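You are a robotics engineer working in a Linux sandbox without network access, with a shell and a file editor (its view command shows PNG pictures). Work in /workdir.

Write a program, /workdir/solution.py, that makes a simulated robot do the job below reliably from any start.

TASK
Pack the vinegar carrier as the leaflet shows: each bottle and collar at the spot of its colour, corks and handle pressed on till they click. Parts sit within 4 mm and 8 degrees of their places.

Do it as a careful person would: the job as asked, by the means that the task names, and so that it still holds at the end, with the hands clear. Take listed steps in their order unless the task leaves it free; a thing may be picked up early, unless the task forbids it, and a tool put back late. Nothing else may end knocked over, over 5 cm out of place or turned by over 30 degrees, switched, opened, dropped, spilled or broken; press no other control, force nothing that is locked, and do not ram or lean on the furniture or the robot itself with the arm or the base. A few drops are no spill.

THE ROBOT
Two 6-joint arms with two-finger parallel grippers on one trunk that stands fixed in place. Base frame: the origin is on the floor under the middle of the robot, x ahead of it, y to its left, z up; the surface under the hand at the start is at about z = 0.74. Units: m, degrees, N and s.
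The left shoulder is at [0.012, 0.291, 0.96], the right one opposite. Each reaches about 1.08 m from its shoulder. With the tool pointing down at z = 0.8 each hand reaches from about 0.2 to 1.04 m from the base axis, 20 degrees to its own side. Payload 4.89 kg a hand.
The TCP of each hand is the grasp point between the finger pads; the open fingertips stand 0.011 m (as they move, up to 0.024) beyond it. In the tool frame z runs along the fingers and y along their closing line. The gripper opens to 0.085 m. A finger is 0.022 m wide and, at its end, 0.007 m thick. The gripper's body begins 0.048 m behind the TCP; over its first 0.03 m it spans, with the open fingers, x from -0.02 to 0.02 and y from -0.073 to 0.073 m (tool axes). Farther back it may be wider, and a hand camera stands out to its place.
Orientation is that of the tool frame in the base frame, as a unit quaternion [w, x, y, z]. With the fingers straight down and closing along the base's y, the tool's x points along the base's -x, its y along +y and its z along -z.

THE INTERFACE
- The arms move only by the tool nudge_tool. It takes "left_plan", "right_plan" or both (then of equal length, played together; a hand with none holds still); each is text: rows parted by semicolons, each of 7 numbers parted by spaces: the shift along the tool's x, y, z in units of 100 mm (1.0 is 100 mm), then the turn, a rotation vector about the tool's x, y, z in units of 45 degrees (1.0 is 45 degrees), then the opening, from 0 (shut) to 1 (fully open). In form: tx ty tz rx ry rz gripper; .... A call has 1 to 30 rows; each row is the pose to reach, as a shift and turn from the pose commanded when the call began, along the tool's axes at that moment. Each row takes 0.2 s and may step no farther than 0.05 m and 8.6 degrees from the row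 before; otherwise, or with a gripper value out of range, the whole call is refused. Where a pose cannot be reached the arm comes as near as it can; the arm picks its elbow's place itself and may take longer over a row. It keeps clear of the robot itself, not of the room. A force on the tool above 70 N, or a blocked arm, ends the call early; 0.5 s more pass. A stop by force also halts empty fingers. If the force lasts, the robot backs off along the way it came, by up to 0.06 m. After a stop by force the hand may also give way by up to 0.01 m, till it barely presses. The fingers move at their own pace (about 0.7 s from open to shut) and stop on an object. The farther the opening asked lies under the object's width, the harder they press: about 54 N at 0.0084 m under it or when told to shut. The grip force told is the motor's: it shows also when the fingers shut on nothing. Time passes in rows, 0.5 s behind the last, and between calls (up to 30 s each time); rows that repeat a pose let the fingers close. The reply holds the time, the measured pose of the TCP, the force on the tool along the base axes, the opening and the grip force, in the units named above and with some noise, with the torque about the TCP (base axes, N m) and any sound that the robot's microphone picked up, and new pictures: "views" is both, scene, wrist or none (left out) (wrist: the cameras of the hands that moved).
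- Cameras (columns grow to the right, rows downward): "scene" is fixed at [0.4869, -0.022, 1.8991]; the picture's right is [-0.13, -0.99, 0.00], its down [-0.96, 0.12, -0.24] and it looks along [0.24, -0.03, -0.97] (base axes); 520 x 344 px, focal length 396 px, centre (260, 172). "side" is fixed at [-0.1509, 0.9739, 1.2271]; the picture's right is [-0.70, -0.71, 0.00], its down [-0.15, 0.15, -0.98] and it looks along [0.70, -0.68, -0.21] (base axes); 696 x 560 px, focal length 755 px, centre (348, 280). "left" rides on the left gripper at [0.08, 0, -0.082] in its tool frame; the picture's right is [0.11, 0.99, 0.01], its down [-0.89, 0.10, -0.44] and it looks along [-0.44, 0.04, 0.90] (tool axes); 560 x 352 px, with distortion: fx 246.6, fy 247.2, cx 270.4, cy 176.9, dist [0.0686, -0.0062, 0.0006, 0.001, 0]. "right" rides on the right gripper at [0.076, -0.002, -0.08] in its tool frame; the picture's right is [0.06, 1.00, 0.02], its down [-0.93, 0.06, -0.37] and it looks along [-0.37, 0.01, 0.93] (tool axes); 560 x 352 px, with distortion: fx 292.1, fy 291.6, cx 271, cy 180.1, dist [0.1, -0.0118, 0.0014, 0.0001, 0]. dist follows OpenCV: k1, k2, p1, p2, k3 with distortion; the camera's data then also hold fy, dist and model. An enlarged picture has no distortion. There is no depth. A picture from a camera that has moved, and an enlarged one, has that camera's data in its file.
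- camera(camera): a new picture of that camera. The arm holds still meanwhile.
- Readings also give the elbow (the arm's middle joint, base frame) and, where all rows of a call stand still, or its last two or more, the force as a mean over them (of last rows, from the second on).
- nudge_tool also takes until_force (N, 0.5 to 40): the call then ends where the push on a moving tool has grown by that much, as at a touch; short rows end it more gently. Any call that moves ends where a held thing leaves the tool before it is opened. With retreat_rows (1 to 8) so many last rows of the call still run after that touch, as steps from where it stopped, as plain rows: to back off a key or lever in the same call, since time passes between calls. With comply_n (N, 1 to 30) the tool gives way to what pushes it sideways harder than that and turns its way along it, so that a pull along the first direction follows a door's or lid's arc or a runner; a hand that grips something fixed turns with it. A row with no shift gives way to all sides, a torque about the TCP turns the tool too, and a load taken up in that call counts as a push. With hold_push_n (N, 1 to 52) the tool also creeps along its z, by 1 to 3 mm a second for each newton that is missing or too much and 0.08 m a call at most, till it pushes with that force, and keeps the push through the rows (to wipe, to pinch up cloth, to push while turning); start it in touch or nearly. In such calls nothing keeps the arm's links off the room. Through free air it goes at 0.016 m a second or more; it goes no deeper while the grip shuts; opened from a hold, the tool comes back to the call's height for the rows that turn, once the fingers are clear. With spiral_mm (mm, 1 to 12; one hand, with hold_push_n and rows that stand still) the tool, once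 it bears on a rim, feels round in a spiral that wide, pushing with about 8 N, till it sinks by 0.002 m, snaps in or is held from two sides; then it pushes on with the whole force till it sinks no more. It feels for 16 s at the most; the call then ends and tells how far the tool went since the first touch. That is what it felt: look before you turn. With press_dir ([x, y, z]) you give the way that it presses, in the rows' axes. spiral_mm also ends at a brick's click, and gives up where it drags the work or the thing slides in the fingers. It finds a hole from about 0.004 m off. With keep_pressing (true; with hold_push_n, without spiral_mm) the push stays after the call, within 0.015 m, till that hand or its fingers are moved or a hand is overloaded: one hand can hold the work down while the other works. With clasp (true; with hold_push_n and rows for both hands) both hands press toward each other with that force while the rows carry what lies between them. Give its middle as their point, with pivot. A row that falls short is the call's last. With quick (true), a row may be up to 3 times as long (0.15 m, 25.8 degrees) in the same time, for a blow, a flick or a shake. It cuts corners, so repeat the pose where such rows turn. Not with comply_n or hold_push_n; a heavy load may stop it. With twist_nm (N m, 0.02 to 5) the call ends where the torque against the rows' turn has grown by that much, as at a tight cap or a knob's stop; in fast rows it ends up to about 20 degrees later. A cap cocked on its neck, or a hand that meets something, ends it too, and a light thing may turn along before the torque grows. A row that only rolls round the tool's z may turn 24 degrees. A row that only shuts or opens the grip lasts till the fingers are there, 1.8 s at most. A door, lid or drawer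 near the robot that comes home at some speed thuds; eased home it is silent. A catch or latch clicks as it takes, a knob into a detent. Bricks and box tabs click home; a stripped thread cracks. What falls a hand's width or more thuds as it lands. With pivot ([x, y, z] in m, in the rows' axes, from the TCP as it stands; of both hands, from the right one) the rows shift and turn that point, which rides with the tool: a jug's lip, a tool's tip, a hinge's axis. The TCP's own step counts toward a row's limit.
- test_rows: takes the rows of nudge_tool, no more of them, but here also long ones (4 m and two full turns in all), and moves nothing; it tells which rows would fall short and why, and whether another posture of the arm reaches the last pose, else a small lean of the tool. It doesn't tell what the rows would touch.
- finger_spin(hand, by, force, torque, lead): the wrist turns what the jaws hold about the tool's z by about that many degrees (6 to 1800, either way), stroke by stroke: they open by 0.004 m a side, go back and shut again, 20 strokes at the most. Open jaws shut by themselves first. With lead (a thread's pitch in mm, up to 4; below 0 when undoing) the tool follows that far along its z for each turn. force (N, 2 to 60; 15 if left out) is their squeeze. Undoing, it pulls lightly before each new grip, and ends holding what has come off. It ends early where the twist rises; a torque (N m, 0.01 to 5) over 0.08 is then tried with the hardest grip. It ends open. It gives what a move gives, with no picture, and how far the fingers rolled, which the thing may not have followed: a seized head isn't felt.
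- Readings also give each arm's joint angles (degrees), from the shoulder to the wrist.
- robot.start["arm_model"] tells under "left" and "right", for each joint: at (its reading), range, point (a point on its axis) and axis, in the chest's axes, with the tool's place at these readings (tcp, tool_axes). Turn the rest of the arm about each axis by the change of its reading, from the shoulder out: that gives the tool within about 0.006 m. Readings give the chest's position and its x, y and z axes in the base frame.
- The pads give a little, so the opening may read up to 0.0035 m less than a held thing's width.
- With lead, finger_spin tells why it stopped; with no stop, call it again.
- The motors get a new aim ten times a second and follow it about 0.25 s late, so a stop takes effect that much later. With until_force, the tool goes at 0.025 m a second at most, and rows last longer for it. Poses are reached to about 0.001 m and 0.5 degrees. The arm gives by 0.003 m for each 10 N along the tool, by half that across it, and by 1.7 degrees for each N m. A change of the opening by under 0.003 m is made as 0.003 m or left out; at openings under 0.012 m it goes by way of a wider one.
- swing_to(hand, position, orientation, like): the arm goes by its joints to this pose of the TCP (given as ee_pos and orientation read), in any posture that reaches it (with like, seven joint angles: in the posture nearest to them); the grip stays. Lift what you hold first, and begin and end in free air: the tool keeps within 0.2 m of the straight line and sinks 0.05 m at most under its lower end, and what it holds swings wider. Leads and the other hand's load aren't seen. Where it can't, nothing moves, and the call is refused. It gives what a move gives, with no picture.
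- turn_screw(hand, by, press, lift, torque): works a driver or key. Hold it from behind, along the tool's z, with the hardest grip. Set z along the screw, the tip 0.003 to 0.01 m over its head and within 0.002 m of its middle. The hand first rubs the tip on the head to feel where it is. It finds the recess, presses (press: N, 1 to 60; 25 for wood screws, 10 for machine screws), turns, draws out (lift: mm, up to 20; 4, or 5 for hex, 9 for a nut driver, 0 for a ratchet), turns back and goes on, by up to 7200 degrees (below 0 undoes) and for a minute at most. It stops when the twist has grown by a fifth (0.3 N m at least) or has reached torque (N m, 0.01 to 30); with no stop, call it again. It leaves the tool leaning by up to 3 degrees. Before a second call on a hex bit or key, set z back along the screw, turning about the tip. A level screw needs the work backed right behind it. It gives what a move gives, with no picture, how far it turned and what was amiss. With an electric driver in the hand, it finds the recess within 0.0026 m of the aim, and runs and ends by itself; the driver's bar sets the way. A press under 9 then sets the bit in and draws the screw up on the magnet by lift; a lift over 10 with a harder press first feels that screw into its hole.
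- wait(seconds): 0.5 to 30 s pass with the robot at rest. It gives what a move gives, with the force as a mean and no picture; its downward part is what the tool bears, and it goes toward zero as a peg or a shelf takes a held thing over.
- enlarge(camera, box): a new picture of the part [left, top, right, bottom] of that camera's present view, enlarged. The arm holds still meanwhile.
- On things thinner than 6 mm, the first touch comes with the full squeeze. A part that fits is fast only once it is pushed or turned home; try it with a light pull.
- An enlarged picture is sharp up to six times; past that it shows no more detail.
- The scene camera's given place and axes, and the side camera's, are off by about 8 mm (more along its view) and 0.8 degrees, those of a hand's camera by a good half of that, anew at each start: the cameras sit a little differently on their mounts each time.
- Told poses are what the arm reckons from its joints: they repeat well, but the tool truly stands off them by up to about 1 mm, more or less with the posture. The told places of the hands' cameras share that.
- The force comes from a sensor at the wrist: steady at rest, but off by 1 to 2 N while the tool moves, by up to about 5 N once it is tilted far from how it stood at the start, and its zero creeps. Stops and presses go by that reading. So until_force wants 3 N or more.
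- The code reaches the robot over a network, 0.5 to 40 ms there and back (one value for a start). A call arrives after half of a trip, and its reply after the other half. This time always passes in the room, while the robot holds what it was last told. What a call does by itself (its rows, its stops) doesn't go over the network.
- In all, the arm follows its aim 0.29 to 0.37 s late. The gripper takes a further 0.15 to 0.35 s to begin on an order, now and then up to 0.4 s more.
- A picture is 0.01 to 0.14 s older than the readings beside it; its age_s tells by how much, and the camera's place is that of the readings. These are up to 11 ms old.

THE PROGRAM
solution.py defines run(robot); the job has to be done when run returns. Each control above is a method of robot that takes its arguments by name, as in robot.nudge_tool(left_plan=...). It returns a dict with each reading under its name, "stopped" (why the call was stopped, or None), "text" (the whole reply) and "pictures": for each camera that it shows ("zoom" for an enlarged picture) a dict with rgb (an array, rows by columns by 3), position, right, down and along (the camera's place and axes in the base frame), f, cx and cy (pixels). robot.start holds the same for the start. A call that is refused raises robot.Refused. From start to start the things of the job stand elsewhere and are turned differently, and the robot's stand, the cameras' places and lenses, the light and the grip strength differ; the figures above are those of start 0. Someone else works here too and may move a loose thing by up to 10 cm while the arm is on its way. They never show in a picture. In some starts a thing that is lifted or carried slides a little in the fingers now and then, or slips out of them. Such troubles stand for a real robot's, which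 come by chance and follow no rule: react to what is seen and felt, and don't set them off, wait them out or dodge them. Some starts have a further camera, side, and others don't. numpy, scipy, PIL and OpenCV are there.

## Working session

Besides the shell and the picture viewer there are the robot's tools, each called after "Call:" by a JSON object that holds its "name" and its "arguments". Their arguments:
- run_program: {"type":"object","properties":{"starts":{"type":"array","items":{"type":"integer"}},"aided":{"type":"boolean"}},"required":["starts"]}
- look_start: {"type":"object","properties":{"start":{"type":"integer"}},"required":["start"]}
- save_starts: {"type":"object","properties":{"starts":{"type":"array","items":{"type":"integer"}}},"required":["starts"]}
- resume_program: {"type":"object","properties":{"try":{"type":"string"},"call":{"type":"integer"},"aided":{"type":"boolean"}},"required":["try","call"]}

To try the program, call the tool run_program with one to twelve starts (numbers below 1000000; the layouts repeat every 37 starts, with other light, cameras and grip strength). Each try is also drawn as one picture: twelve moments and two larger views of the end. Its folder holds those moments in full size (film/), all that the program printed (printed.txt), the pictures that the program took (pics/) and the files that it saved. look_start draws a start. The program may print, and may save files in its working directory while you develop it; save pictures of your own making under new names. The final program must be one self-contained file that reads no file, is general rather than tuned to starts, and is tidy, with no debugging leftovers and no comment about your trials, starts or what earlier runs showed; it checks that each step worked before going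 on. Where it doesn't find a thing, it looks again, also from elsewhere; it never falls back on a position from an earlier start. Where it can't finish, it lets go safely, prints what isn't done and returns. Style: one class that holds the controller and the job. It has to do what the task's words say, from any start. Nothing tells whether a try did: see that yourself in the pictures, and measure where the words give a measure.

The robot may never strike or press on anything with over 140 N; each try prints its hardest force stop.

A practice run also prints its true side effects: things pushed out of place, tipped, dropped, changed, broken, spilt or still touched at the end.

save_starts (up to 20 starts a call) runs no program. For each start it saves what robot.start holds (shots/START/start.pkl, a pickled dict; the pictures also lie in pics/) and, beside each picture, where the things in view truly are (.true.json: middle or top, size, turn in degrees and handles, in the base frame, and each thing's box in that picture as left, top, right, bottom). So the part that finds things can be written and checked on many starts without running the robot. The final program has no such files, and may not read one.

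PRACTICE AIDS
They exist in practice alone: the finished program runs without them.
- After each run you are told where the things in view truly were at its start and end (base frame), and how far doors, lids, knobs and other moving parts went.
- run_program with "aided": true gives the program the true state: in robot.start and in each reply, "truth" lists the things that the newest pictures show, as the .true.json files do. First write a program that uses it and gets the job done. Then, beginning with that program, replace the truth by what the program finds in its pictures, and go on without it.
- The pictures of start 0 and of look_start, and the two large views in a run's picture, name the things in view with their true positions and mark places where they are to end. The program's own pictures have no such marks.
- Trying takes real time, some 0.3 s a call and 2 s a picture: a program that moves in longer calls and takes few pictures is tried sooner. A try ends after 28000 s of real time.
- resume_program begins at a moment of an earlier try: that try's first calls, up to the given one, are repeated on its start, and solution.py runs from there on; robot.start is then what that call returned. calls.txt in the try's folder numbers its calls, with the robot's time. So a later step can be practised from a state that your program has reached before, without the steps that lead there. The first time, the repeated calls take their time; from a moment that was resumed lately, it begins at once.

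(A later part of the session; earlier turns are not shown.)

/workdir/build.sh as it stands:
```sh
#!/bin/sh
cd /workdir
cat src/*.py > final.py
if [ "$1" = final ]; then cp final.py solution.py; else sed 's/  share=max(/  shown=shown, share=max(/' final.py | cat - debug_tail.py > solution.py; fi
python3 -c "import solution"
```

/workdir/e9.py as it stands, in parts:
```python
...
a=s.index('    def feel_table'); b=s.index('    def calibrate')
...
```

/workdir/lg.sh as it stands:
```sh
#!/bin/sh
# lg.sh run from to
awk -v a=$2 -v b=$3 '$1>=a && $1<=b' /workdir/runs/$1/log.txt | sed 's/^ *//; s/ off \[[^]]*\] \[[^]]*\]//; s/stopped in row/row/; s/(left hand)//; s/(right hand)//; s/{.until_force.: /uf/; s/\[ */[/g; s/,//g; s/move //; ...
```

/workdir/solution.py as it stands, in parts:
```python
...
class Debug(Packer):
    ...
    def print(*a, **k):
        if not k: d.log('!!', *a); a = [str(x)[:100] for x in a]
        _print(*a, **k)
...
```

Call:
{"name": "run_program", "arguments": {"starts": [148,149,150,151,152,153,154,155,156,157,158,159], "aided": true}}

```text
start 148: the program ran to its end; ended at 664 s after 475 calls; force stops 0; side effects: none; picture: runs/038_start148/film.png
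truly, at the start (base frame, m): bottle carrier middle [0.762, 0.083, 0.854], turned 50.0 degrees; raspberry vinegar bottle middle [1.021, 0.445, 0.829], turned -74.0 degrees; red neck collar middle [0.805, -0.19, 0.748], turned -112.0 degrees; tarragon vinegar bottle middle [0.851, 0.377, 0.829], turned 68.0 degrees; green neck collar middle [0.853, -0.049, 0.748], turned 139.0 degrees; honey vinegar bottle middle [1.052, 0.337, 0.829], turned -119.0 degrees; yellow neck collar middle [0.695, -0.288, 0.748], turned -61.0 degrees; cork stopper middle [0.739, -0.052, 0.754], turned 53.0 degrees; cork stopper middle [0.811, -0.369, 0.754], turned 8.0 degrees; cork stopper middle [0.647, -0.024, 0.754], turned 75.0 degrees; oak handle middle [0.912, -0.123, 0.748], turned 78.0 degrees
truly, at the end (base frame, m): bottle carrier middle [0.613, 0.113, 0.854], turned 50.0 degrees; raspberry vinegar bottle middle [0.571, 0.064, 0.837], turned 50.0 degrees; red neck collar middle [0.571, 0.064, 0.895], turned -59.0 degrees; tarragon vinegar bottle middle [0.613, 0.113, 0.837], turned 51.0 degrees; green neck collar middle [0.613, 0.113, 0.895], turned 175.0 degrees; honey vinegar bottle middle [0.653, 0.163, 0.837], turned 49.0 degrees; yellow neck collar middle [0.652, 0.163, 0.895], turned -11.0 degrees; cork stopper middle [0.653, 0.163, 0.924], turned 148.0 degrees; cork stopper middle [0.571, 0.064, 0.924], turned 59.0 degrees; cork stopper middle [0.613, 0.113, 0.924], turned 106.0 degrees; oak handle middle [0.613, 0.113, 0.96], turned 51.0 degrees
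The carrier is packed.
off 1.5/0 0.1/1 0.7/-1 1.5 0.2 1.7 1.5 0.2 0.7 0.5
calls 475 clock 663.5 cpu 50 carrier bottle bottle

start 149: the program ran to its end; ended at 563 s after 438 calls; force stops 0; side effects: none; picture: runs/038_start149/film.png
truly, at the start (base frame, m): bottle carrier middle [0.79, 0.048, 0.855], turned -78.0 degrees; raspberry vinegar bottle middle [0.931, 0.261, 0.831], turned 73.0 degrees; red neck collar middle [0.804, -0.129, 0.754], turned -116.0 degrees; tarragon vinegar bottle middle [0.755, 0.22, 0.831], turned -89.0 degrees; green neck collar middle [0.765, -0.436, 0.754], turned -1.0 degrees; honey vinegar bottle middle [0.888, 0.053, 0.831], turned 17.0 degrees; yellow neck collar middle [0.82, -0.192, 0.754], turned -146.0 degrees; cork stopper middle [0.985, -0.01, 0.76], turned 114.0 degrees; cork stopper middle [0.708, 0.137, 0.76], turned 177.0 degrees; cork stopper middle [0.717, -0.135, 0.76], turned -126.0 degrees; oak handle middle [0.917, -0.18, 0.754], turned -81.0 degrees
truly, at the end (base frame, m): bottle carrier middle [0.61, 0.047, 0.855], turned -78.0 degrees; raspberry vinegar bottle middle [0.598, 0.107, 0.838], turned -78.0 degrees; red neck collar middle [0.598, 0.106, 0.893], turned -34.0 degrees; tarragon vinegar bottle middle [0.609, 0.047, 0.838], turned -80.0 degrees; green neck collar middle [0.61, 0.046, 0.893], turned 112.0 degrees; honey vinegar bottle middle [0.623, -0.012, 0.838], turned -79.0 degrees; yellow neck collar middle [0.623, -0.013, 0.893], turned -51.0 degrees; cork stopper middle [0.598, 0.107, 0.921], turned -159.0 degrees; cork stopper middle [0.609, 0.047, 0.921], turned 133.0 degrees; cork stopper middle [0.623, -0.012, 0.921], turned -3.0 degrees; oak handle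 middle [0.61, 0.047, 0.955], turned 102.0 degrees
The carrier is packed.
off 1.1/0 1.3/-2 1.1/-1 0.9 1.2 T3 1.0 0.7 1.0 0.7 0.1
calls 438 clock 563.2 cpu 34 carrier bottle bottle

start 150: the program ran to its end; ended at 521 s after 413 calls; force stops 0; side effects: none; picture: runs/038_start150/film.png
truly, at the start (base frame, m): bottle carrier middle [0.689, 0.092, 0.856], turned -99.0 degrees; raspberry vinegar bottle middle [0.592, 0.341, 0.832], turned -102.0 degrees; red neck collar middle [0.625, -0.306, 0.755], turned 7.0 degrees; tarragon vinegar bottle middle [0.737, 0.269, 0.832], turned 120.0 degrees; green neck collar middle [0.62, -0.241, 0.755], turned -23.0 degrees; honey vinegar bottle middle [0.521, 0.17, 0.832], turned -89.0 degrees; yellow neck collar middle [0.704, -0.108, 0.755], turned -82.0 degrees; cork stopper middle [0.459, -0.32, 0.761], turned -7.0 degrees; cork stopper middle [0.612, -0.38, 0.761], turned -146.0 degrees; cork stopper middle [0.67, -0.229, 0.761], turned 143.0 degrees; oak handle middle [0.767, -0.213, 0.755], turned -87.0 degrees
truly, at the end (base frame, m): bottle carrier middle [0.674, 0.078, 0.856], turned -99.0 degrees; raspberry vinegar bottle middle [0.684, 0.138, 0.839], turned -99.0 degrees; red neck collar middle [0.684, 0.138, 0.894], turned 137.0 degrees; tarragon vinegar bottle middle [0.674, 0.078, 0.839], turned -101.0 degrees; green neck collar middle [0.674, 0.078, 0.894], turned 65.0 degrees; honey vinegar bottle middle [0.664, 0.018, 0.839], turned -100.0 degrees; yellow neck collar middle [0.664, 0.018, 0.894], turned 14.0 degrees; cork stopper middle [0.664, 0.018, 0.922], turned 113.0 degrees; cork stopper middle [0.674, 0.078, 0.922], turned -56.0 degrees; cork stopper middle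 [0.684, 0.138, 0.922], turned -142.0 degrees; oak handle middle [0.674, 0.078, 0.956], turned -99.0 degrees
Setback: the cork has moved
The carrier is packed.
off 0.8/0 0.8/-2 0.8/-1 0.8 0.8 ? 0.3 0.3 0.3 0.2
calls 413 clock 521.4 cpu 34 carrier

start 151: the program ran to its end; ended at 581 s after 462 calls; force stops 0; side effects: none; picture: runs/038_start151/film.png
truly, at the start (base frame, m): bottle carrier middle [0.57, 0.102, 0.861], turned 22.0 degrees; raspberry vinegar bottle middle [0.617, 0.21, 0.835], turned 108.0 degrees; red neck collar middle [0.721, -0.181, 0.753], turned 23.0 degrees; tarragon vinegar bottle middle [0.691, 0.456, 0.835], turned -41.0 degrees; green neck collar middle [0.728, -0.106, 0.753], turned 10.0 degrees; honey vinegar bottle middle [0.774, 0.161, 0.835], turned -32.0 degrees; yellow neck collar middle [0.616, -0.34, 0.753], turned -177.0 degrees; cork stopper middle [0.672, -0.094, 0.759], turned -129.0 degrees; cork stopper middle [0.522, -0.218, 0.759], turned -178.0 degrees; cork stopper middle [0.677, -0.021, 0.759], turned 160.0 degrees; oak handle middle [0.817, -0.123, 0.753], turned -107.0 degrees
truly, at the end (base frame, m): bottle carrier middle [0.57, 0.102, 0.861], turned 22.0 degrees; raspberry vinegar bottle middle [0.509, 0.077, 0.844], turned 22.0 degrees; red neck collar middle [0.509, 0.077, 0.903], turned 33.0 degrees; tarragon vinegar bottle middle [0.571, 0.102, 0.844], turned 22.0 degrees; green neck collar middle [0.571, 0.102, 0.903], turned 18.0 degrees; honey vinegar bottle middle [0.631, 0.128, 0.844], turned 23.0 degrees; yellow neck collar middle [0.631, 0.128, 0.903], turned -149.0 degrees; cork stopper middle [0.631, 0.128, 0.933], turned -122.0 degrees; cork stopper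 middle [0.571, 0.102, 0.933], turned -167.0 degrees; cork stopper middle [0.509, 0.077, 0.933], turned 162.0 degrees; oak handle middle [0.57, 0.102, 0.97], turned -158.0 degrees
The carrier is packed.
off 0.6/0 1.1/0 1.1/1 0.4 1.0 1.0 0.7 1.1 1.1 1.0
calls 462 clock 580.5 cpu 34 bottle

start 152: the program ran to its end; ended at 539 s after 399 calls; force stops 0; side effects: none; picture: runs/038_start152/film.png
truly, at the start (base frame, m): bottle carrier middle [0.696, 0.085, 0.851], turned -74.0 degrees; raspberry vinegar bottle middle [0.804, 0.423, 0.827], turned 34.0 degrees; red neck collar middle [0.691, -0.23, 0.751], turned 141.0 degrees; tarragon vinegar bottle middle [0.784, 0.283, 0.827], turned -24.0 degrees; green neck collar middle [0.851, 0.045, 0.751], turned -60.0 degrees; honey vinegar bottle middle [0.631, 0.436, 0.827], turned 46.0 degrees; yellow neck collar middle [0.807, -0.278, 0.751], turned -145.0 degrees; cork stopper middle [0.783, -0.176, 0.757], turned 78.0 degrees; cork stopper middle [0.924, 0.171, 0.757], turned -24.0 degrees; cork stopper middle [0.613, 0.061, 0.757], turned 139.0 degrees; oak handle middle [0.885, -0.119, 0.751], turned -78.0 degrees
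truly, at the end (base frame, m): bottle carrier middle [0.696, 0.085, 0.851], turned -74.0 degrees; raspberry vinegar bottle middle [0.681, 0.143, 0.835], turned -74.0 degrees; red neck collar middle [0.681, 0.143, 0.889], turned 155.0 degrees; tarragon vinegar bottle middle [0.697, 0.085, 0.835], turned -75.0 degrees; green neck collar middle [0.697, 0.085, 0.889], turned -116.0 degrees; honey vinegar bottle middle [0.714, 0.028, 0.835], turned -75.0 degrees; yellow neck collar middle [0.714, 0.028, 0.889], turned -38.0 degrees; cork stopper middle [0.697, 0.085, 0.916], turned 175.0 degrees; cork stopper middle [0.681, 0.143, 0.916], turned -88.0 degrees; cork stopper middle [0.714, 0.028, 0.916], turned 85.0 degrees; oak handle middle [0.696, 0.085, 0.95], turned 106.0 degrees
The carrier is packed.
off 1.4/0 1.0/-1 1.8/-1 1.4 1.0 1.8 1.5 1.1 1.9 0.1
calls 399 clock 539.2 cpu 30

start 153: the program ran to its end; ended at 587 s after 431 calls; force stops 0; side effects: none; picture: runs/038_start153/film.png
truly, at the start (base frame, m): bottle carrier middle [0.637, 0.209, 0.858], turned 12.0 degrees; raspberry vinegar bottle middle [0.572, 0.373, 0.834], turned -172.0 degrees; red neck collar middle [0.64, 0.01, 0.758], turned -125.0 degrees; tarragon vinegar bottle middle [0.714, 0.431, 0.834], turned -15.0 degrees; green neck collar middle [0.697, -0.268, 0.758], turned 90.0 degrees; honey vinegar bottle middle [0.78, 0.304, 0.834], turned -180.0 degrees; yellow neck collar middle [0.625, -0.109, 0.758], turned -56.0 degrees; cork stopper middle [0.464, 0.009, 0.763], turned -29.0 degrees; cork stopper middle [0.544, 0.047, 0.763], turned -12.0 degrees; cork stopper middle [0.458, -0.17, 0.763], turned 115.0 degrees; oak handle middle [0.693, -0.047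, 0.758], turned -83.0 degrees; leaflet middle [0.913, -0.151, 0.874], turned -90.0 degrees
truly, at the end (base frame, m): bottle carrier middle [0.594, 0.165, 0.858], turned 0.0 degrees; raspberry vinegar bottle middle [0.533, 0.166, 0.841], turned -1.0 degrees; red neck collar middle [0.534, 0.166, 0.896], turned -132.0 degrees; tarragon vinegar bottle middle [0.595, 0.166, 0.841], turned -1.0 degrees; green neck collar middle [0.595, 0.165, 0.896], turned 92.0 degrees; honey vinegar bottle middle [0.655, 0.166, 0.841], turned -1.0 degrees; yellow neck collar middle [0.655, 0.165, 0.896], turned -73.0 degrees; cork stopper middle [0.655, 0.166, 0.924], turned 1.0 degrees; cork stopper middle [0.533, 0.166, 0.924], turned -42.0 degrees; cork stopper middle [0.595, 0.166, 0.924], turned 100.0 degrees; oak handle middle [0.594, 0.165, 0.958], turned 0.0 degrees
Setback: the fingers missed the handle
The carrier is packed.
off 1.3/-1 1.7/-1 1.4/-1 1.3 1.2 0.7 1.0 1.4 1.1 0.2
calls 431 clock 587.4 cpu 30 carrier bottle

start 154: the program ran to its end; ended at 558 s after 415 calls; force stops 0; side effects: none; picture: runs/038_start154/film.png
truly, at the start (base frame, m): bottle carrier middle [0.693, 0.069, 0.85], turned -88.0 degrees; raspberry vinegar bottle middle [0.778, 0.372, 0.824], turned -45.0 degrees; red neck collar middle [0.554, -0.078, 0.742], turned 128.0 degrees; tarragon vinegar bottle middle [0.725, 0.279, 0.824], turned -119.0 degrees; green neck collar middle [0.837, -0.18, 0.742], turned -94.0 degrees; honey vinegar bottle middle [0.537, 0.275, 0.824], turned 148.0 degrees; yellow neck collar middle [0.779, -0.117, 0.742], turned 177.0 degrees; cork stopper middle [0.596, 0.094, 0.749], turned 178.0 degrees; cork stopper middle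 [0.772, -0.187, 0.749], turned -2.0 degrees; cork stopper middle [0.644, -0.32, 0.749], turned -113.0 degrees; oak handle middle [0.812, 0.1, 0.742], turned 89.0 degrees
truly, at the end (base frame, m): bottle carrier middle [0.694, 0.07, 0.85], turned -88.0 degrees; raspberry vinegar bottle middle [0.692, 0.136, 0.833], turned -87.0 degrees; red neck collar middle [0.692, 0.136, 0.891], turned -161.0 degrees; tarragon vinegar bottle middle [0.693, 0.069, 0.833], turned -88.0 degrees; green neck collar middle [0.693, 0.069, 0.891], turned -16.0 degrees; honey vinegar bottle middle [0.695, 0.005, 0.833], turned -90.0 degrees; yellow neck collar middle [0.695, 0.005, 0.891], turned -123.0 degrees; cork stopper middle [0.693, 0.069, 0.921], turned 105.0 degrees; cork stopper middle [0.695, 0.005, 0.921], turned 80.0 degrees; cork stopper middle [0.692, 0.136, 0.921], turned -17.0 degrees; oak handle middle [0.694, 0.07, 0.958], turned 92.0 degrees
The carrier is packed.
off 1.0/1 1.4/0 1.2/-2 1.1 1.5 1.2 1.0 1.4 1.2 1.0
calls 415 clock 558.1 cpu 27

start 155: the program ran to its end; ended at 516 s after 400 calls; force stops 0; side effects: none; picture: runs/038_start155/film.png
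truly, at the start (base frame, m): bottle carrier middle [0.769, 0.103, 0.854], turned 79.0 degrees; raspberry vinegar bottle middle [0.871, 0.168, 0.828], turned -94.0 degrees; red neck collar middle [0.775, -0.176, 0.745], turned -134.0 degrees; tarragon vinegar bottle middle [0.584, 0.178, 0.828], turned 22.0 degrees; green neck collar middle [0.791, -0.325, 0.745], turned -54.0 degrees; honey vinegar bottle middle [0.664, 0.28, 0.828], turned -116.0 degrees; yellow neck collar middle [0.804, -0.064, 0.745], turned 62.0 degrees; cork stopper middle [0.676, -0.339, 0.752], turned -129.0 degrees; cork stopper middle [0.697, -0.269, 0.752], turned -11.0 degrees; cork stopper middle [0.662, -0.036, 0.752], turned -171.0 degrees; oak handle middle [0.854, -0.211, 0.745], turned -75.0 degrees
truly, at the end (base frame, m): bottle carrier middle [0.545, -0.032, 0.854], turned 80.0 degrees; raspberry vinegar bottle middle [0.533, -0.097, 0.837], turned 79.0 degrees; red neck collar middle [0.533, -0.097, 0.896], turned -62.0 degrees; tarragon vinegar bottle middle [0.545, -0.032, 0.837], turned 79.0 degrees; green neck collar middle [0.545, -0.031, 0.896], turned 32.0 degrees; honey vinegar bottle middle [0.556, 0.034, 0.837], turned 80.0 degrees; yellow neck collar middle [0.556, 0.034, 0.896], turned -170.0 degrees; cork stopper middle [0.556, 0.034, 0.926], turned -3.0 degrees; cork stopper middle [0.545, -0.032, 0.926], turned 70.0 degrees; cork stopper middle [0.533, -0.097, 0.926], turned -142.0 degrees; oak handle middle [0.545, -0.032, 0.964], turned 80.0 degrees
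The carrier is packed.
off 0.6/-1 0.5/-1 1.6/0 0.3 1.0 1.5 0.4 0.3 1.5 1.7
calls 400 clock 515.8 cpu 27 carrier

start 156: the program ran to its end; ended at 530 s after 386 calls; force stops 0; side effects: none; picture: runs/038_start156/film.png
truly, at the start (base frame, m): bottle carrier middle [0.737, 0.172, 0.851], turned -99.0 degrees; raspberry vinegar bottle middle [0.745, 0.436, 0.825], turned 63.0 degrees; red neck collar middle [0.793, -0.139, 0.742], turned 138.0 degrees; tarragon vinegar bottle middle [0.628, 0.319, 0.825], turned -168.0 degrees; green neck collar middle [0.83, 0.013, 0.742], turned 98.0 degrees; honey vinegar bottle middle [0.927, 0.29, 0.825], turned -68.0 degrees; yellow neck collar middle [0.762, -0.064, 0.742], turned 167.0 degrees; cork stopper middle [0.651, 0.181, 0.748], turned -73.0 degrees; cork stopper middle [0.623, 0.09, 0.748], turned -13.0 degrees; cork stopper middle [0.827, 0.239, 0.748], turned -12.0 degrees; oak handle middle [0.909, 0.059, 0.742], turned -77.0 degrees
truly, at the end (base frame, m): bottle carrier middle [0.542, 0.141, 0.851], turned -88.0 degrees; raspberry vinegar bottle middle [0.54, 0.207, 0.834], turned -88.0 degrees; red neck collar middle [0.54, 0.207, 0.893], turned -138.0 degrees; tarragon vinegar bottle middle [0.542, 0.141, 0.834], turned -86.0 degrees; green neck collar middle [0.542, 0.141, 0.893], turned 30.0 degrees; honey vinegar bottle middle [0.545, 0.074, 0.834], turned -90.0 degrees; yellow neck collar middle [0.546, 0.075, 0.893], turned -108.0 degrees; cork stopper middle [0.542, 0.141, 0.923], turned -45.0 degrees; cork stopper middle [0.54, 0.207, 0.923], turned 69.0 degrees; cork stopper middle [0.545, 0.074, 0.923], turned -95.0 degrees; oak handle middle [0.542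, 0.141, 0.961], turned -88.0 degrees
The carrier is packed.
off 1.1/0 0.6/2 1.0/-2 0.9 0.2 1.2 0.9 0.2 0.8 1.0
calls 386 clock 529.6 cpu 28 carrier

start 157: the program ran to its end; ended at 562 s after 421 calls; force stops 0; side effects: none; picture: runs/038_start157/film.png
truly, at the start (base frame, m): bottle carrier middle [0.88, 0.01, 0.842], turned -118.0 degrees; raspberry vinegar bottle middle [0.993, 0.149, 0.819], turned -11.0 degrees; red neck collar middle [0.697, -0.343, 0.743], turned -79.0 degrees; tarragon vinegar bottle middle [0.752, 0.169, 0.819], turned 145.0 degrees; green neck collar middle [0.802, -0.287, 0.743], turned -45.0 degrees; honey vinegar bottle middle [0.854, 0.275, 0.819], turned 22.0 degrees; yellow neck collar middle [0.821, -0.169, 0.743], turned -176.0 degrees; cork stopper middle [0.76, -0.07, 0.749], turned 147.0 degrees; cork stopper middle [0.661, 0.096, 0.749], turned 21.0 degrees; cork stopper middle [0.601, -0.101, 0.749], turned 5.0 degrees; oak handle middle [0.916, -0.329, 0.743], turned -59.0 degrees
truly, at the end (base frame, m): bottle carrier middle [0.715, -0.005, 0.842], turned -130.0 degrees; raspberry vinegar bottle middle [0.755, 0.041, 0.826], turned -131.0 degrees; red neck collar middle [0.755, 0.041, 0.88], turned -52.0 degrees; tarragon vinegar bottle middle [0.715, -0.007, 0.826], turned -130.0 degrees; green neck collar middle [0.715, -0.007, 0.88], turned 9.0 degrees; honey vinegar bottle middle [0.678, -0.052, 0.826], turned -131.0 degrees; yellow neck collar middle [0.678, -0.052, 0.88], turned -135.0 degrees; cork stopper middle [0.755, 0.041, 0.908], turned 73.0 degrees; cork stopper middle [0.678, -0.052, 0.908], turned 86.0 degrees; cork stopper middle [0.715, -0.007, 0.908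], turned 155.0 degrees; oak handle middle [0.716, -0.005, 0.942], turned 50.0 degrees
The carrier is packed.
off 1.5/-1 2.0/0 1.7/-1 1.5 2.0 1.8 1.6 2.1 1.8 1.4
calls 421 clock 562.3 cpu 32 carrier bottle

start 158: the program ran to its end; ended at 565 s after 429 calls; force stops 0; side effects: none; picture: runs/038_start158/film.png
truly, at the start (base frame, m): bottle carrier middle [0.84, 0.03, 0.838], turned -40.0 degrees; raspberry vinegar bottle middle [0.952, 0.281, 0.814], turned 157.0 degrees; red neck collar middle [0.903, -0.095, 0.739], turned -110.0 degrees; tarragon vinegar bottle middle [0.899, 0.393, 0.814], turned 84.0 degrees; green neck collar middle [0.865, -0.253, 0.739], turned 69.0 degrees; honey vinegar bottle middle [0.744, 0.255, 0.814], turned -7.0 degrees; yellow neck collar middle [0.742, -0.176, 0.739], turned -107.0 degrees; cork stopper middle [0.928, -0.178, 0.745], turned 78.0 degrees; cork stopper middle [0.856, -0.155, 0.745], turned -34.0 degrees; cork stopper middle [0.934, -0.253, 0.745], turned 180.0 degrees; oak handle middle [0.986, -0.134, 0.739], turned -95.0 degrees
truly, at the end (base frame, m): bottle carrier middle [0.72, 0.06, 0.838], turned -40.0 degrees; raspberry vinegar bottle middle [0.674, 0.098, 0.822], turned -40.0 degrees; red neck collar middle [0.675, 0.098, 0.876], turned -157.0 degrees; tarragon vinegar bottle middle [0.72, 0.06, 0.822], turned -42.0 degrees; green neck collar middle [0.72, 0.06, 0.876], turned 84.0 degrees; honey vinegar bottle middle [0.767, 0.021, 0.822], turned -40.0 degrees; yellow neck collar middle [0.767, 0.021, 0.876], turned -144.0 degrees; cork stopper middle [0.72, 0.06, 0.903], turned 34.0 degrees; cork stopper middle [0.674, 0.098, 0.903], turned -85.0 degrees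; cork stopper middle [0.767, 0.021, 0.903], turned 130.0 degrees; oak handle middle [0.72, 0.06, 0.937], turned -39.0 degrees
Setback: the green collar has moved
The carrier is packed.
off 0.2/0 0.1/-2 1.3/0 1.1 0.1 1.3 0.1 0.0 1.3 0.7
calls 429 clock 565.0 cpu 31 carrier handle

start 159: the program ran to its end; ended at 541 s after 410 calls; force stops 0; side effects: none; picture: runs/038_start159/film.png
truly, at the start (base frame, m): bottle carrier middle [0.888, 0.035, 0.84], turned -23.0 degrees; raspberry vinegar bottle middle [0.891, 0.444, 0.817], turned -41.0 degrees; red neck collar middle [0.843, -0.169, 0.743], turned 130.0 degrees; tarragon vinegar bottle middle [0.858, 0.305, 0.817], turned 114.0 degrees; green neck collar middle [0.807, -0.301, 0.743], turned -159.0 degrees; honey vinegar bottle middle [0.715, 0.246, 0.817], turned 119.0 degrees; yellow neck collar middle [0.841, -0.088, 0.743], turned -54.0 degrees; cork stopper middle [0.971, -0.303, 0.749], turned -30.0 degrees; cork stopper middle [0.7, 0.064, 0.749], turned 63.0 degrees; cork stopper middle [0.66, -0.128, 0.749], turned -126.0 degrees; oak handle middle [0.926, -0.179, 0.743], turned 82.0 degrees
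truly, at the end (base frame, m): bottle carrier middle [0.633, -0.01, 0.84], turned -23.0 degrees; raspberry vinegar bottle middle [0.58, 0.014, 0.824], turned -24.0 degrees; red neck collar middle [0.58, 0.014, 0.877], turned 100.0 degrees; tarragon vinegar bottle middle [0.632, -0.009, 0.824], turned -25.0 degrees; green neck collar middle [0.632, -0.009, 0.877], turned 177.0 degrees; honey vinegar bottle middle [0.687, -0.033, 0.824], turned -24.0 degrees; yellow neck collar middle [0.687, -0.033, 0.877], turned -95.0 degrees; cork stopper middle [0.687, -0.033, 0.904], turned -52.0 degrees; cork stopper middle [0.632, -0.009, 0.904], turned 115.0 degrees; cork stopper middle [0.58, 0.014, 0.904], turned -174.0 degrees; oak handle middle [0.633, -0.01, 0.937], turned -23.0 degrees
The carrier is packed.
off 1.2/-1 1.5/-2 0.5/-1 1.2 1.5 0.5 1.1 1.4 0.3 0.5
calls 410 clock 541.1 cpu 29 carrier
```

```bash
cd /workdir && N=$(grep "fingers missed" runs/038_start153/log.txt | head -1 | awk '{print $1}'); ./lg.sh 038_start153 $((N-4)) $((N+4)) | cut -c1-110; ./build.sh final; awk 'length>120' solution.py | wc -l; python3 - <<'EOF'
import ast,re,collections
src=open('/workdir/solution.py').read(); t=ast.parse(src)
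names=set()
for n in ast.walk(t):
    if isinstance(n,(ast.FunctionDef,ast.ClassDef)): names.add(n.name)
    if isinstance(n,(ast.Import,ast.ImportFrom)): names|={a.asname or a.name for a in n.names}
for n in t.body:
    if isinstance(n,ast.Assign): names|={x.id for tg in n.targets for x in ast.walk(tg) if isinstance(x,ast.Name)}
c=collections.Counter(re.findall(r'\w+',src)); print('unused',[n for n in names if c[n]<2])
for f in ast.walk(t):
    if isinstance(f,ast.FunctionDef):
        st={x.id for x in ast.walk(f) if isinstance(x,ast.Name) and isinstance(x.ctx,ast.Store)}|{a.arg for a in f.args.args}; ld={x.id for x in ast.walk(f) if isinstance(x,ast.Name) and isinstance(x.ctx,ast.Load)}
        if st-ld-{'_','self'}: print(f.name,st-ld)
print(len(src.splitlines()), [w for w in ('truth','open(','pickle','Debug','imwrite') if w in src])
EOF
```

```text
394 ** moved oak handle [687. -50. 758.] by 7 tilt 0
394 M right handle True sup 1.00/1.00 sh 0.82 [691.3 -48.4 749.5] d [-2.4 -0.7] err [4.3 1.6 -0.7] tilt 0 yaw 
395 r 2 [694.4 -70.9 795.3] F [0.1 -0.7 0.3] op 40.1/39.5 g 0.0 
396 r 5 [694.3 -70.8 776.1] F [0.0 -0.2 0.6] op 40.1/39.5 g 0.2 uf6} 
397 r 3 [694.2 -70.8 776.1] F [-0.3 -0.2 0.5] op 0.0/0.0 g 21.5 
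398 r 3 [694.2 -70.8 776.1] F [-0.3 -0.1 0.3] op 40.1/39.5 g 0.1 
398 !! Setback: the fingers missed the handle
398 == pack handle
399 r 7 [692.9 -72.8 1049.4] F [-0.4 -0.2 -0.2] op 40.1/39.5 g 0.1 
400 r 9 [638.6 -80. 1049.3] F [0.3 -0.3 0.4] op 40.1/39.5 g 0.0 
401 ** moved oak handle [645. -68. 758.] by 46 tilt 0
401 M right handle False sup 0.38/0.04 sh 1.00 [670.3 -53.7 749.5] d [-21. -5.3] err [25.3 14.3 -0.7] tilt 0 y
0
unused ['__init__']
1832 []
```

Call:
{"name": "run_program", "arguments": {"starts": [32,33,34,35,36,501,1234,5678,24680,135791,424242,987654]}}

```text
start 32: the program ran to its end; ended at 545 s after 408 calls; force stops 0; side effects: none; picture: runs/039_start32/film.png
truly, at the start (base frame, m): bottle carrier middle [0.749, 0.148, 0.852], turned -117.0 degrees; raspberry vinegar bottle middle [0.768, 0.569, 0.829], turned 44.0 degrees; red neck collar middle [0.937, -0.141, 0.755], turned 30.0 degrees; tarragon vinegar bottle middle [0.806, 0.367, 0.829], turned -76.0 degrees; green neck collar middle [0.871, -0.004, 0.755], turned 140.0 degrees; honey vinegar bottle middle [0.708, 0.418, 0.829], turned -25.0 degrees; yellow neck collar middle [0.784, -0.017, 0.755], turned -112.0 degrees; cork stopper middle [0.873, -0.156, 0.761], turned -143.0 degrees; cork stopper middle [0.891, 0.134, 0.761], turned -115.0 degrees; cork stopper middle [0.774, -0.189, 0.761], turned -178.0 degrees; oak handle middle [0.954, -0.001, 0.755], turned -81.0 degrees
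truly, at the end (base frame, m): bottle carrier middle [0.643, 0.088, 0.852], turned -117.0 degrees; raspberry vinegar bottle middle [0.671, 0.141, 0.837], turned -117.0 degrees; red neck collar middle [0.671, 0.141, 0.89], turned 64.0 degrees; tarragon vinegar bottle middle [0.643, 0.088, 0.837], turned -116.0 degrees; green neck collar middle [0.643, 0.088, 0.89], turned -178.0 degrees; honey vinegar bottle middle [0.617, 0.036, 0.837], turned -118.0 degrees; cork stopper middle [0.643, 0.088, 0.916], turned -90.0 degrees; cork stopper middle [0.617, 0.036, 0.916], turned -41.0 degrees; oak handle middle [0.643, 0.088, 0.95], turned 63.0 degrees
The carrier is packed.

start 33: the program ran to its end; ended at 323 s after 211 calls; force stops 0; side effects: none; picture: runs/039_start33/film.png
truly, at the start (base frame, m): bottle carrier middle [0.827, 0.033, 0.848], turned -99.0 degrees; raspberry vinegar bottle middle [0.959, 0.405, 0.823], turned 65.0 degrees; red neck collar middle [0.647, -0.254, 0.743], turned -86.0 degrees; tarragon vinegar bottle middle [1.046, 0.058, 0.823], turned -125.0 degrees; green neck collar middle [0.814, -0.165, 0.743], turned -132.0 degrees; honey vinegar bottle middle [0.799, 0.232, 0.823], turned -162.0 degrees; yellow neck collar middle [0.8, -0.322, 0.743], turned 78.0 degrees; cork stopper middle [0.954, 0.038, 0.749], turned -178.0 degrees; cork stopper middle [0.89, -0.051, 0.749], turned 25.0 degrees; cork stopper middle [0.733, -0.083, 0.749], turned 60.0 degrees; oak handle middle [0.9, -0.236, 0.743], turned 105.0 degrees
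truly, at the end (base frame, m): bottle carrier middle [0.662, 0.079, 0.848], turned -99.0 degrees; raspberry vinegar bottle middle [0.673, 0.141, 0.831], turned -99.0 degrees; red neck collar middle [0.647, -0.254, 0.743], turned -86.0 degrees; tarragon vinegar bottle middle [1.046, 0.058, 0.823], turned -125.0 degrees; green neck collar middle [0.814, -0.165, 0.743], turned -132.0 degrees; honey vinegar bottle middle [0.651, 0.016, 0.831], turned -99.0 degrees; yellow neck collar middle [0.8, -0.322, 0.743], turned 78.0 degrees; cork stopper middle [0.954, 0.038, 0.749], turned -178.0 degrees; cork stopper middle [0.89, -0.051, 0.749], turned 25.0 degrees; cork stopper middle [0.733, -0.083, 0.749], turned 60.0 degrees; oak handle middle [0.9, -0.236, 0.743], turned 105.0 degrees
Setback: no grip reaches the green bottle
Setback: no grip reaches the green bottle
Setback: no grip reaches the green bottle
Setback: no grip reaches the green bottle
Setback: no grip reaches the green bottle
Setback: no grip reaches the green bottle
Setback: stopped in row 5 (left hand): the held thing left the tool; the commanded pose is now the measured one
Setback: no grip reaches the green bottle
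Setback: no grip reaches the green bottle
Setback: no grip reaches the green bottle
Setback: no grip reaches the green bottle
Setback: no grip reaches the green bottle
Setback: no grip reaches the green bottle
Not done: green bottle, red collar, green collar, yellow collar, cork, cork, cork, handle.

start 34: the program ran to its end; ended at 512 s after 376 calls; force stops 0; side effects: none; picture: runs/039_start34/film.png
truly, at the start (base frame, m): bottle carrier middle [0.7, 0.036, 0.86], turned 177.0 degrees; raspberry vinegar bottle middle [0.854, 0.268, 0.834], turned -166.0 degrees; red neck collar middle [0.749, -0.2, 0.752], turned 110.0 degrees; tarragon vinegar bottle middle [0.621, 0.312, 0.834], turned 170.0 degrees; green neck collar middle [0.84, -0.29, 0.752], turned 35.0 degrees; honey vinegar bottle middle [0.832, 0.417, 0.834], turned -111.0 degrees; yellow neck collar middle [0.602, -0.041, 0.752], turned 11.0 degrees; cork stopper middle [0.516, -0.053, 0.759], turned 69.0 degrees; cork stopper middle [0.656, -0.332, 0.759], turned 44.0 degrees; cork stopper middle [0.516, -0.222, 0.759], turned 31.0 degrees; oak handle middle [0.884, -0.117, 0.752], turned 90.0 degrees
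truly, at the end (base frame, m): bottle carrier middle [0.7, 0.036, 0.86], turned 177.0 degrees; raspberry vinegar bottle middle [0.765, 0.034, 0.843], turned 177.0 degrees; red neck collar middle [0.765, 0.034, 0.901], turned 105.0 degrees; tarragon vinegar bottle middle [0.7, 0.037, 0.843], turned 178.0 degrees; green neck collar middle [0.7, 0.037, 0.901], turned 31.0 degrees; honey vinegar bottle middle [0.635, 0.039, 0.843], turned 176.0 degrees; yellow neck collar middle [0.636, 0.039, 0.901], turned -9.0 degrees; cork stopper middle [0.7, 0.037, 0.931], turned 41.0 degrees; cork stopper middle [0.765, 0.034, 0.931], turned 46.0 degrees; cork stopper middle [0.635, 0.039, 0.931], turned 18.0 degrees; oak handle middle [0.7, 0.036, 0.968], turned -3.0 degrees
Setback: the yellow collar has moved
The carrier is packed.

start 35: the program ran to its end; ended at 547 s after 405 calls; force stops 0; side effects: none; picture: runs/039_start35/film.png
truly, at the start (base frame, m): bottle carrier middle [0.647, 0.026, 0.851], turned 43.0 degrees; raspberry vinegar bottle middle [0.77, 0.305, 0.825], turned 164.0 degrees; red neck collar middle [0.691, -0.211, 0.742], turned 21.0 degrees; tarragon vinegar bottle middle [0.649, 0.262, 0.825], turned -14.0 degrees; green neck collar middle [0.666, -0.141, 0.742], turned -92.0 degrees; honey vinegar bottle middle [0.484, 0.248, 0.825], turned 143.0 degrees; yellow neck collar middle [0.642, -0.347, 0.742], turned -118.0 degrees; cork stopper middle [0.779, -0.348, 0.748], turned 60.0 degrees; cork stopper middle [0.53, -0.243, 0.748], turned -126.0 degrees; cork stopper middle [0.558, -0.096, 0.748], turned 8.0 degrees; oak handle middle [0.784, -0.163, 0.742], turned 101.0 degrees
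truly, at the end (base frame, m): bottle carrier middle [0.648, 0.026, 0.851], turned 43.0 degrees; raspberry vinegar bottle middle [0.599, -0.018, 0.833], turned 43.0 degrees; red neck collar middle [0.6, -0.018, 0.893], turned 57.0 degrees; tarragon vinegar bottle middle [0.649, 0.026, 0.833], turned 43.0 degrees; green neck collar middle [0.65, 0.026, 0.893], turned -44.0 degrees; honey vinegar bottle middle [0.697, 0.072, 0.833], turned 41.0 degrees; yellow neck collar middle [0.697, 0.072, 0.893], turned -68.0 degrees; cork stopper middle [0.599, -0.018, 0.923], turned 107.0 degrees; cork stopper middle [0.697, 0.072, 0.923], turned -88.0 degrees; cork stopper middle [0.649, 0.026, 0.923], turned -149.0 degrees; oak handle middle [0.648, 0.026, 0.96], turned -137.0 degrees
The carrier is packed.

start 36: the program ran to its end; ended at 574 s after 450 calls; force stops 0; side effects: none; picture: runs/039_start36/film.png
truly, at the start (base frame, m): bottle carrier middle [0.726, 0.109, 0.861], turned -168.0 degrees; raspberry vinegar bottle middle [0.86, 0.201, 0.835], turned -149.0 degrees; red neck collar middle [0.673, -0.355, 0.752], turned 167.0 degrees; tarragon vinegar bottle middle [0.755, 0.212, 0.835], turned 94.0 degrees; green neck collar middle [0.819, -0.273, 0.752], turned -118.0 degrees; honey vinegar bottle middle [0.7, 0.4, 0.835], turned 27.0 degrees; yellow neck collar middle [0.76, -0.072, 0.752], turned 150.0 degrees; cork stopper middle [0.856, -0.398, 0.759], turned -2.0 degrees; cork stopper middle [0.749, -0.014, 0.759], turned 4.0 degrees; cork stopper middle [0.886, -0.285, 0.759], turned -52.0 degrees; oak handle middle [0.871, -0.08, 0.752], turned -119.0 degrees
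truly, at the end (base frame, m): bottle carrier middle [0.636, 0.064, 0.861], turned -168.0 degrees; raspberry vinegar bottle middle [0.699, 0.078, 0.843], turned -168.0 degrees; red neck collar middle [0.7, 0.077, 0.903], turned -179.0 degrees; tarragon vinegar bottle middle [0.635, 0.063, 0.843], turned -166.0 degrees; green neck collar middle [0.635, 0.063, 0.903], turned -109.0 degrees; honey vinegar bottle middle [0.572, 0.051, 0.843], turned -171.0 degrees; yellow neck collar middle [0.572, 0.051, 0.903], turned -175.0 degrees; cork stopper middle [0.699, 0.077, 0.933], turned 19.0 degrees; cork stopper middle [0.572, 0.051, 0.933], turned -44.0 degrees; cork stopper middle [0.635, 0.063, 0.933], turned -41.0 degrees; oak handle middle [0.636, 0.064, 0.97], turned -168.0 degrees
Setback: the yellow collar has moved
The carrier is packed.

start 501: the program ran to its end; ended at 904 s after 483 calls; force stops 0; side effects: none; picture: runs/039_start501/film.png
truly, at the start (base frame, m): bottle carrier middle [0.867, -0.016, 0.857], turned -173.0 degrees; raspberry vinegar bottle middle [0.77, 0.167, 0.832], turned 162.0 degrees; red neck collar middle [0.758, -0.324, 0.753], turned 172.0 degrees; tarragon vinegar bottle middle [1.008, 0.029, 0.832], turned -99.0 degrees; green neck collar middle [0.796, -0.454, 0.753], turned -128.0 degrees; honey vinegar bottle middle [0.869, 0.239, 0.832], turned -129.0 degrees; yellow neck collar middle [0.726, -0.175, 0.753], turned 141.0 degrees; cork stopper middle [0.922, -0.383, 0.759], turned 35.0 degrees; cork stopper middle [0.681, -0.422, 0.759], turned -70.0 degrees; cork stopper middle [0.919, -0.196, 0.759], turned -66.0 degrees; oak handle middle [0.848, -0.253, 0.753], turned -108.0 degrees
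truly, at the end (base frame, m): bottle carrier middle [0.716, -0.016, 0.857], turned -173.0 degrees; raspberry vinegar bottle middle [0.778, -0.01, 0.84], turned -173.0 degrees; red neck collar middle [0.778, -0.01, 0.897], turned -170.0 degrees; tarragon vinegar bottle middle [0.717, -0.017, 0.84], turned -176.0 degrees; green neck collar middle [0.717, -0.017, 0.897], turned -104.0 degrees; honey vinegar bottle middle [0.653, -0.023, 0.84], turned -175.0 degrees; yellow neck collar middle [0.726, -0.175, 0.753], turned 141.0 degrees; cork stopper middle [0.922, -0.383, 0.759], turned 35.0 degrees; cork stopper middle [0.681, -0.422, 0.759], turned -70.0 degrees; cork stopper middle [0.919, -0.196, 0.759], turned -66.0 degrees; oak handle middle [0.848, -0.253, 0.753], turned -108.0 degrees
Setback: the yellow collar is not to be seen
Setback: the fingers missed the yellow collar
Setback: the yellow collar has moved
Setback: the fingers missed the yellow collar
Setback: the yellow collar has moved
Setback: the yellow collar has moved
Setback: the fingers missed the yellow collar
Setback: the yellow collar has moved
Setback: the yellow collar has moved
Setback: the fingers missed the yellow collar
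Setback: the yellow collar has moved
Setback: the yellow collar has moved
Setback: the fingers missed the yellow collar
Not done: yellow collar, cork, cork, cork, handle.

start 1234: the program ran to its end; ended at 546 s after 422 calls; force stops 0; side effects: none; picture: runs/039_start1234/film.png
truly, at the start (base frame, m): bottle carrier middle [0.736, 0.012, 0.846], turned -101.0 degrees; raspberry vinegar bottle middle [0.653, 0.11, 0.821], turned 19.0 degrees; red neck collar middle [0.599, -0.378, 0.74], turned 151.0 degrees; tarragon vinegar bottle middle [0.862, 0.322, 0.821], turned -57.0 degrees; green neck collar middle [0.734, -0.157, 0.74], turned 132.0 degrees; honey vinegar bottle middle [0.892, 0.107, 0.821], turned -7.0 degrees; yellow neck collar middle [0.744, -0.222, 0.74], turned -27.0 degrees; cork stopper middle [0.826, 0.197, 0.746], turned 68.0 degrees; cork stopper middle [0.87, -0.026, 0.746], turned -58.0 degrees; cork stopper middle [0.604, -0.068, 0.746], turned -119.0 degrees; oak handle middle [0.863, -0.186, 0.74], turned -88.0 degrees
truly, at the end (base frame, m): bottle carrier middle [0.736, 0.011, 0.846], turned -101.0 degrees; raspberry vinegar bottle middle [0.75, 0.074, 0.829], turned -102.0 degrees; red neck collar middle [0.75, 0.074, 0.887], turned -141.0 degrees; tarragon vinegar bottle middle [0.736, 0.012, 0.829], turned -101.0 degrees; green neck collar middle [0.736, 0.012, 0.887], turned 166.0 degrees; honey vinegar bottle middle [0.725, -0.051, 0.829], turned -99.0 degrees; yellow neck collar middle [0.725, -0.051, 0.887], turned 47.0 degrees; cork stopper middle [0.725, -0.051, 0.916], turned -28.0 degrees; cork stopper middle [0.736, 0.012, 0.916], turned -24.0 degrees; cork stopper middle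 [0.75, 0.074, 0.916], turned -60.0 degrees; oak handle middle [0.736, 0.011, 0.952], turned -102.0 degrees
Setback: the red collar has moved
The carrier is packed.

start 5678: the program ran to its end; ended at 563 s after 407 calls; force stops 0; side effects: none; picture: runs/039_start5678/film.png
truly, at the start (base frame, m): bottle carrier middle [0.62, 0.042, 0.851], turned 14.0 degrees; raspberry vinegar bottle middle [0.766, 0.263, 0.826], turned 179.0 degrees; red neck collar middle [0.67, -0.313, 0.748], turned 57.0 degrees; tarragon vinegar bottle middle [0.718, 0.425, 0.826], turned -30.0 degrees; green neck collar middle [0.819, -0.148, 0.748], turned -103.0 degrees; honey vinegar bottle middle [0.638, 0.232, 0.826], turned 75.0 degrees; yellow neck collar middle [0.779, -0.205, 0.748], turned -44.0 degrees; cork stopper middle [0.781, 0.026, 0.754], turned 154.0 degrees; cork stopper middle [0.744, -0.374, 0.754], turned 41.0 degrees; cork stopper middle [0.521, -0.137, 0.754], turned 29.0 degrees; oak handle middle [0.893, -0.06, 0.748], turned 79.0 degrees
truly, at the end (base frame, m): bottle carrier middle [0.62, 0.042, 0.851], turned 14.0 degrees; raspberry vinegar bottle middle [0.56, 0.027, 0.834], turned 14.0 degrees; red neck collar middle [0.56, 0.027, 0.89], turned 77.0 degrees; tarragon vinegar bottle middle [0.62, 0.043, 0.834], turned 13.0 degrees; green neck collar middle [0.62, 0.043, 0.89], turned -95.0 degrees; honey vinegar bottle middle [0.681, 0.058, 0.834], turned 15.0 degrees; yellow neck collar middle [0.681, 0.058, 0.89], turned -31.0 degrees; cork stopper middle [0.681, 0.058, 0.919], turned 145.0 degrees; cork stopper middle [0.56, 0.027, 0.919], turned 79.0 degrees; cork stopper middle [0.62, 0.043, 0.919], turned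 28.0 degrees; oak handle middle [0.62, 0.042, 0.954], turned 15.0 degrees
Setback: the cork has moved
The carrier is packed.

start 24680: the program ran to its end; ended at 603 s after 450 calls; force stops 0; side effects: none; picture: runs/039_start24680/film.png
truly, at the start (base frame, m): bottle carrier middle [0.79, 0.048, 0.855], turned -78.0 degrees; raspberry vinegar bottle middle [0.931, 0.261, 0.831], turned 73.0 degrees; red neck collar middle [0.804, -0.129, 0.754], turned -116.0 degrees; tarragon vinegar bottle middle [0.755, 0.22, 0.831], turned -89.0 degrees; green neck collar middle [0.765, -0.436, 0.754], turned -1.0 degrees; honey vinegar bottle middle [0.888, 0.053, 0.831], turned 17.0 degrees; yellow neck collar middle [0.82, -0.192, 0.754], turned -146.0 degrees; cork stopper middle [0.985, -0.01, 0.76], turned 114.0 degrees; cork stopper middle [0.708, 0.137, 0.76], turned 177.0 degrees; cork stopper middle [0.717, -0.135, 0.76], turned -126.0 degrees; oak handle middle [0.917, -0.18, 0.754], turned -81.0 degrees
truly, at the end (base frame, m): bottle carrier middle [0.611, 0.05, 0.855], turned -78.0 degrees; raspberry vinegar bottle middle [0.598, 0.109, 0.838], turned -79.0 degrees; red neck collar middle [0.599, 0.109, 0.893], turned -30.0 degrees; tarragon vinegar bottle middle [0.61, 0.049, 0.838], turned -78.0 degrees; green neck collar middle [0.611, 0.049, 0.893], turned 114.0 degrees; honey vinegar bottle middle [0.623, -0.01, 0.838], turned -78.0 degrees; yellow neck collar middle [0.623, -0.009, 0.893], turned -51.0 degrees; cork stopper middle [0.598, 0.109, 0.921], turned -159.0 degrees; cork stopper middle [0.61, 0.049, 0.921], turned 130.0 degrees; cork stopper middle [0.623, -0.01, 0.921], turned -4.0 degrees; oak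 handle middle [0.611, 0.05, 0.955], turned 102.0 degrees
The carrier is packed.

start 135791: the program ran to its end; ended at 590 s after 447 calls; force stops 0; side effects: none; picture: runs/039_start135791/film.png
truly, at the start (base frame, m): bottle carrier middle [0.79, 0.048, 0.855], turned -78.0 degrees; raspberry vinegar bottle middle [0.931, 0.26, 0.831], turned 73.0 degrees; red neck collar middle [0.804, -0.13, 0.754], turned -116.0 degrees; tarragon vinegar bottle middle [0.755, 0.22, 0.831], turned -89.0 degrees; green neck collar middle [0.765, -0.437, 0.754], turned -1.0 degrees; honey vinegar bottle middle [0.888, 0.052, 0.831], turned 17.0 degrees; yellow neck collar middle [0.82, -0.192, 0.754], turned -146.0 degrees; cork stopper middle [0.985, -0.011, 0.76], turned 114.0 degrees; cork stopper middle [0.708, 0.137, 0.76], turned 177.0 degrees; cork stopper middle [0.717, -0.135, 0.76], turned -126.0 degrees; oak handle middle [0.917, -0.18, 0.754], turned -81.0 degrees
truly, at the end (base frame, m): bottle carrier middle [0.61, 0.033, 0.855], turned -79.0 degrees; raspberry vinegar bottle middle [0.598, 0.093, 0.838], turned -77.0 degrees; red neck collar middle [0.598, 0.093, 0.893], turned -31.0 degrees; tarragon vinegar bottle middle [0.61, 0.034, 0.838], turned -78.0 degrees; green neck collar middle [0.61, 0.034, 0.893], turned 110.0 degrees; honey vinegar bottle middle [0.622, -0.027, 0.838], turned -79.0 degrees; yellow neck collar middle [0.622, -0.027, 0.893], turned -50.0 degrees; cork stopper middle [0.61, 0.034, 0.921], turned -160.0 degrees; cork stopper middle [0.598, 0.093, 0.921], turned 128.0 degrees; cork stopper middle [0.622, -0.027, 0.921], turned 2.0 degrees; oak handle middle [0.61, 0.033, 0.955], turned 102.0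 degrees
The carrier is packed.

start 424242: the program ran to its end; ended at 614 s after 454 calls; force stops 0; side effects: none; picture: runs/039_start424242/film.png
truly, at the start (base frame, m): bottle carrier middle [0.762, 0.083, 0.854], turned 50.0 degrees; raspberry vinegar bottle middle [1.021, 0.445, 0.829], turned -74.0 degrees; red neck collar middle [0.805, -0.19, 0.748], turned -112.0 degrees; tarragon vinegar bottle middle [0.851, 0.377, 0.829], turned 68.0 degrees; green neck collar middle [0.853, -0.049, 0.748], turned 139.0 degrees; honey vinegar bottle middle [1.052, 0.337, 0.829], turned -119.0 degrees; yellow neck collar middle [0.695, -0.288, 0.748], turned -61.0 degrees; cork stopper middle [0.739, -0.052, 0.754], turned 53.0 degrees; cork stopper middle [0.811, -0.369, 0.754], turned 8.0 degrees; cork stopper middle [0.647, -0.024, 0.754], turned 75.0 degrees; oak handle middle [0.912, -0.123, 0.748], turned 78.0 degrees
truly, at the end (base frame, m): bottle carrier middle [0.612, 0.113, 0.854], turned 50.0 degrees; raspberry vinegar bottle middle [0.571, 0.065, 0.837], turned 50.0 degrees; red neck collar middle [0.571, 0.065, 0.895], turned -59.0 degrees; tarragon vinegar bottle middle [0.611, 0.113, 0.837], turned 50.0 degrees; green neck collar middle [0.611, 0.113, 0.895], turned 174.0 degrees; honey vinegar bottle middle [0.652, 0.163, 0.837], turned 50.0 degrees; yellow neck collar middle [0.652, 0.163, 0.895], turned -14.0 degrees; cork stopper middle [0.571, 0.065, 0.924], turned 154.0 degrees; cork stopper middle [0.611, 0.113, 0.924], turned 60.0 degrees; cork stopper middle [0.652, 0.163, 0.924], turned 105.0 degrees; oak handle middle [0.612, 0.113, 0.96], turned 50.0 degrees
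The carrier is packed.

start 987654: the program ran to its end; ended at 543 s after 424 calls; force stops 0; side effects: none; picture: runs/039_start987654/film.png
truly, at the start (base frame, m): bottle carrier middle [0.736, 0.011, 0.846], turned -102.0 degrees; raspberry vinegar bottle middle [0.653, 0.11, 0.821], turned 19.0 degrees; red neck collar middle [0.599, -0.378, 0.74], turned 151.0 degrees; tarragon vinegar bottle middle [0.863, 0.322, 0.821], turned -57.0 degrees; green neck collar middle [0.734, -0.157, 0.74], turned 132.0 degrees; honey vinegar bottle middle [0.892, 0.106, 0.821], turned -7.0 degrees; yellow neck collar middle [0.744, -0.222, 0.74], turned -27.0 degrees; cork stopper middle [0.826, 0.196, 0.746], turned 68.0 degrees; cork stopper middle [0.87, -0.026, 0.746], turned -58.0 degrees; cork stopper middle [0.604, -0.068, 0.746], turned -119.0 degrees; oak handle middle [0.863, -0.187, 0.74], turned -88.0 degrees; leaflet middle [1.013, -0.375, 0.872], turned -99.0 degrees
truly, at the end (base frame, m): bottle carrier middle [0.737, 0.012, 0.846], turned -102.0 degrees; raspberry vinegar bottle middle [0.75, 0.074, 0.829], turned -102.0 degrees; red neck collar middle [0.75, 0.074, 0.887], turned -120.0 degrees; tarragon vinegar bottle middle [0.738, 0.011, 0.829], turned -102.0 degrees; green neck collar middle [0.738, 0.011, 0.887], turned 165.0 degrees; honey vinegar bottle middle [0.724, -0.051, 0.829], turned -99.0 degrees; yellow neck collar middle [0.725, -0.051, 0.887], turned 47.0 degrees; cork stopper middle [0.738, 0.011, 0.916], turned -29.0 degrees; cork stopper middle [0.724, -0.051, 0.916], turned -24.0 degrees; cork stopper middle [0.75, 0.074, 0.916], turned -61.0 degrees; oak handle middle [0.737, 0.012, 0.952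], turned -102.0 degrees
The carrier is packed.
```

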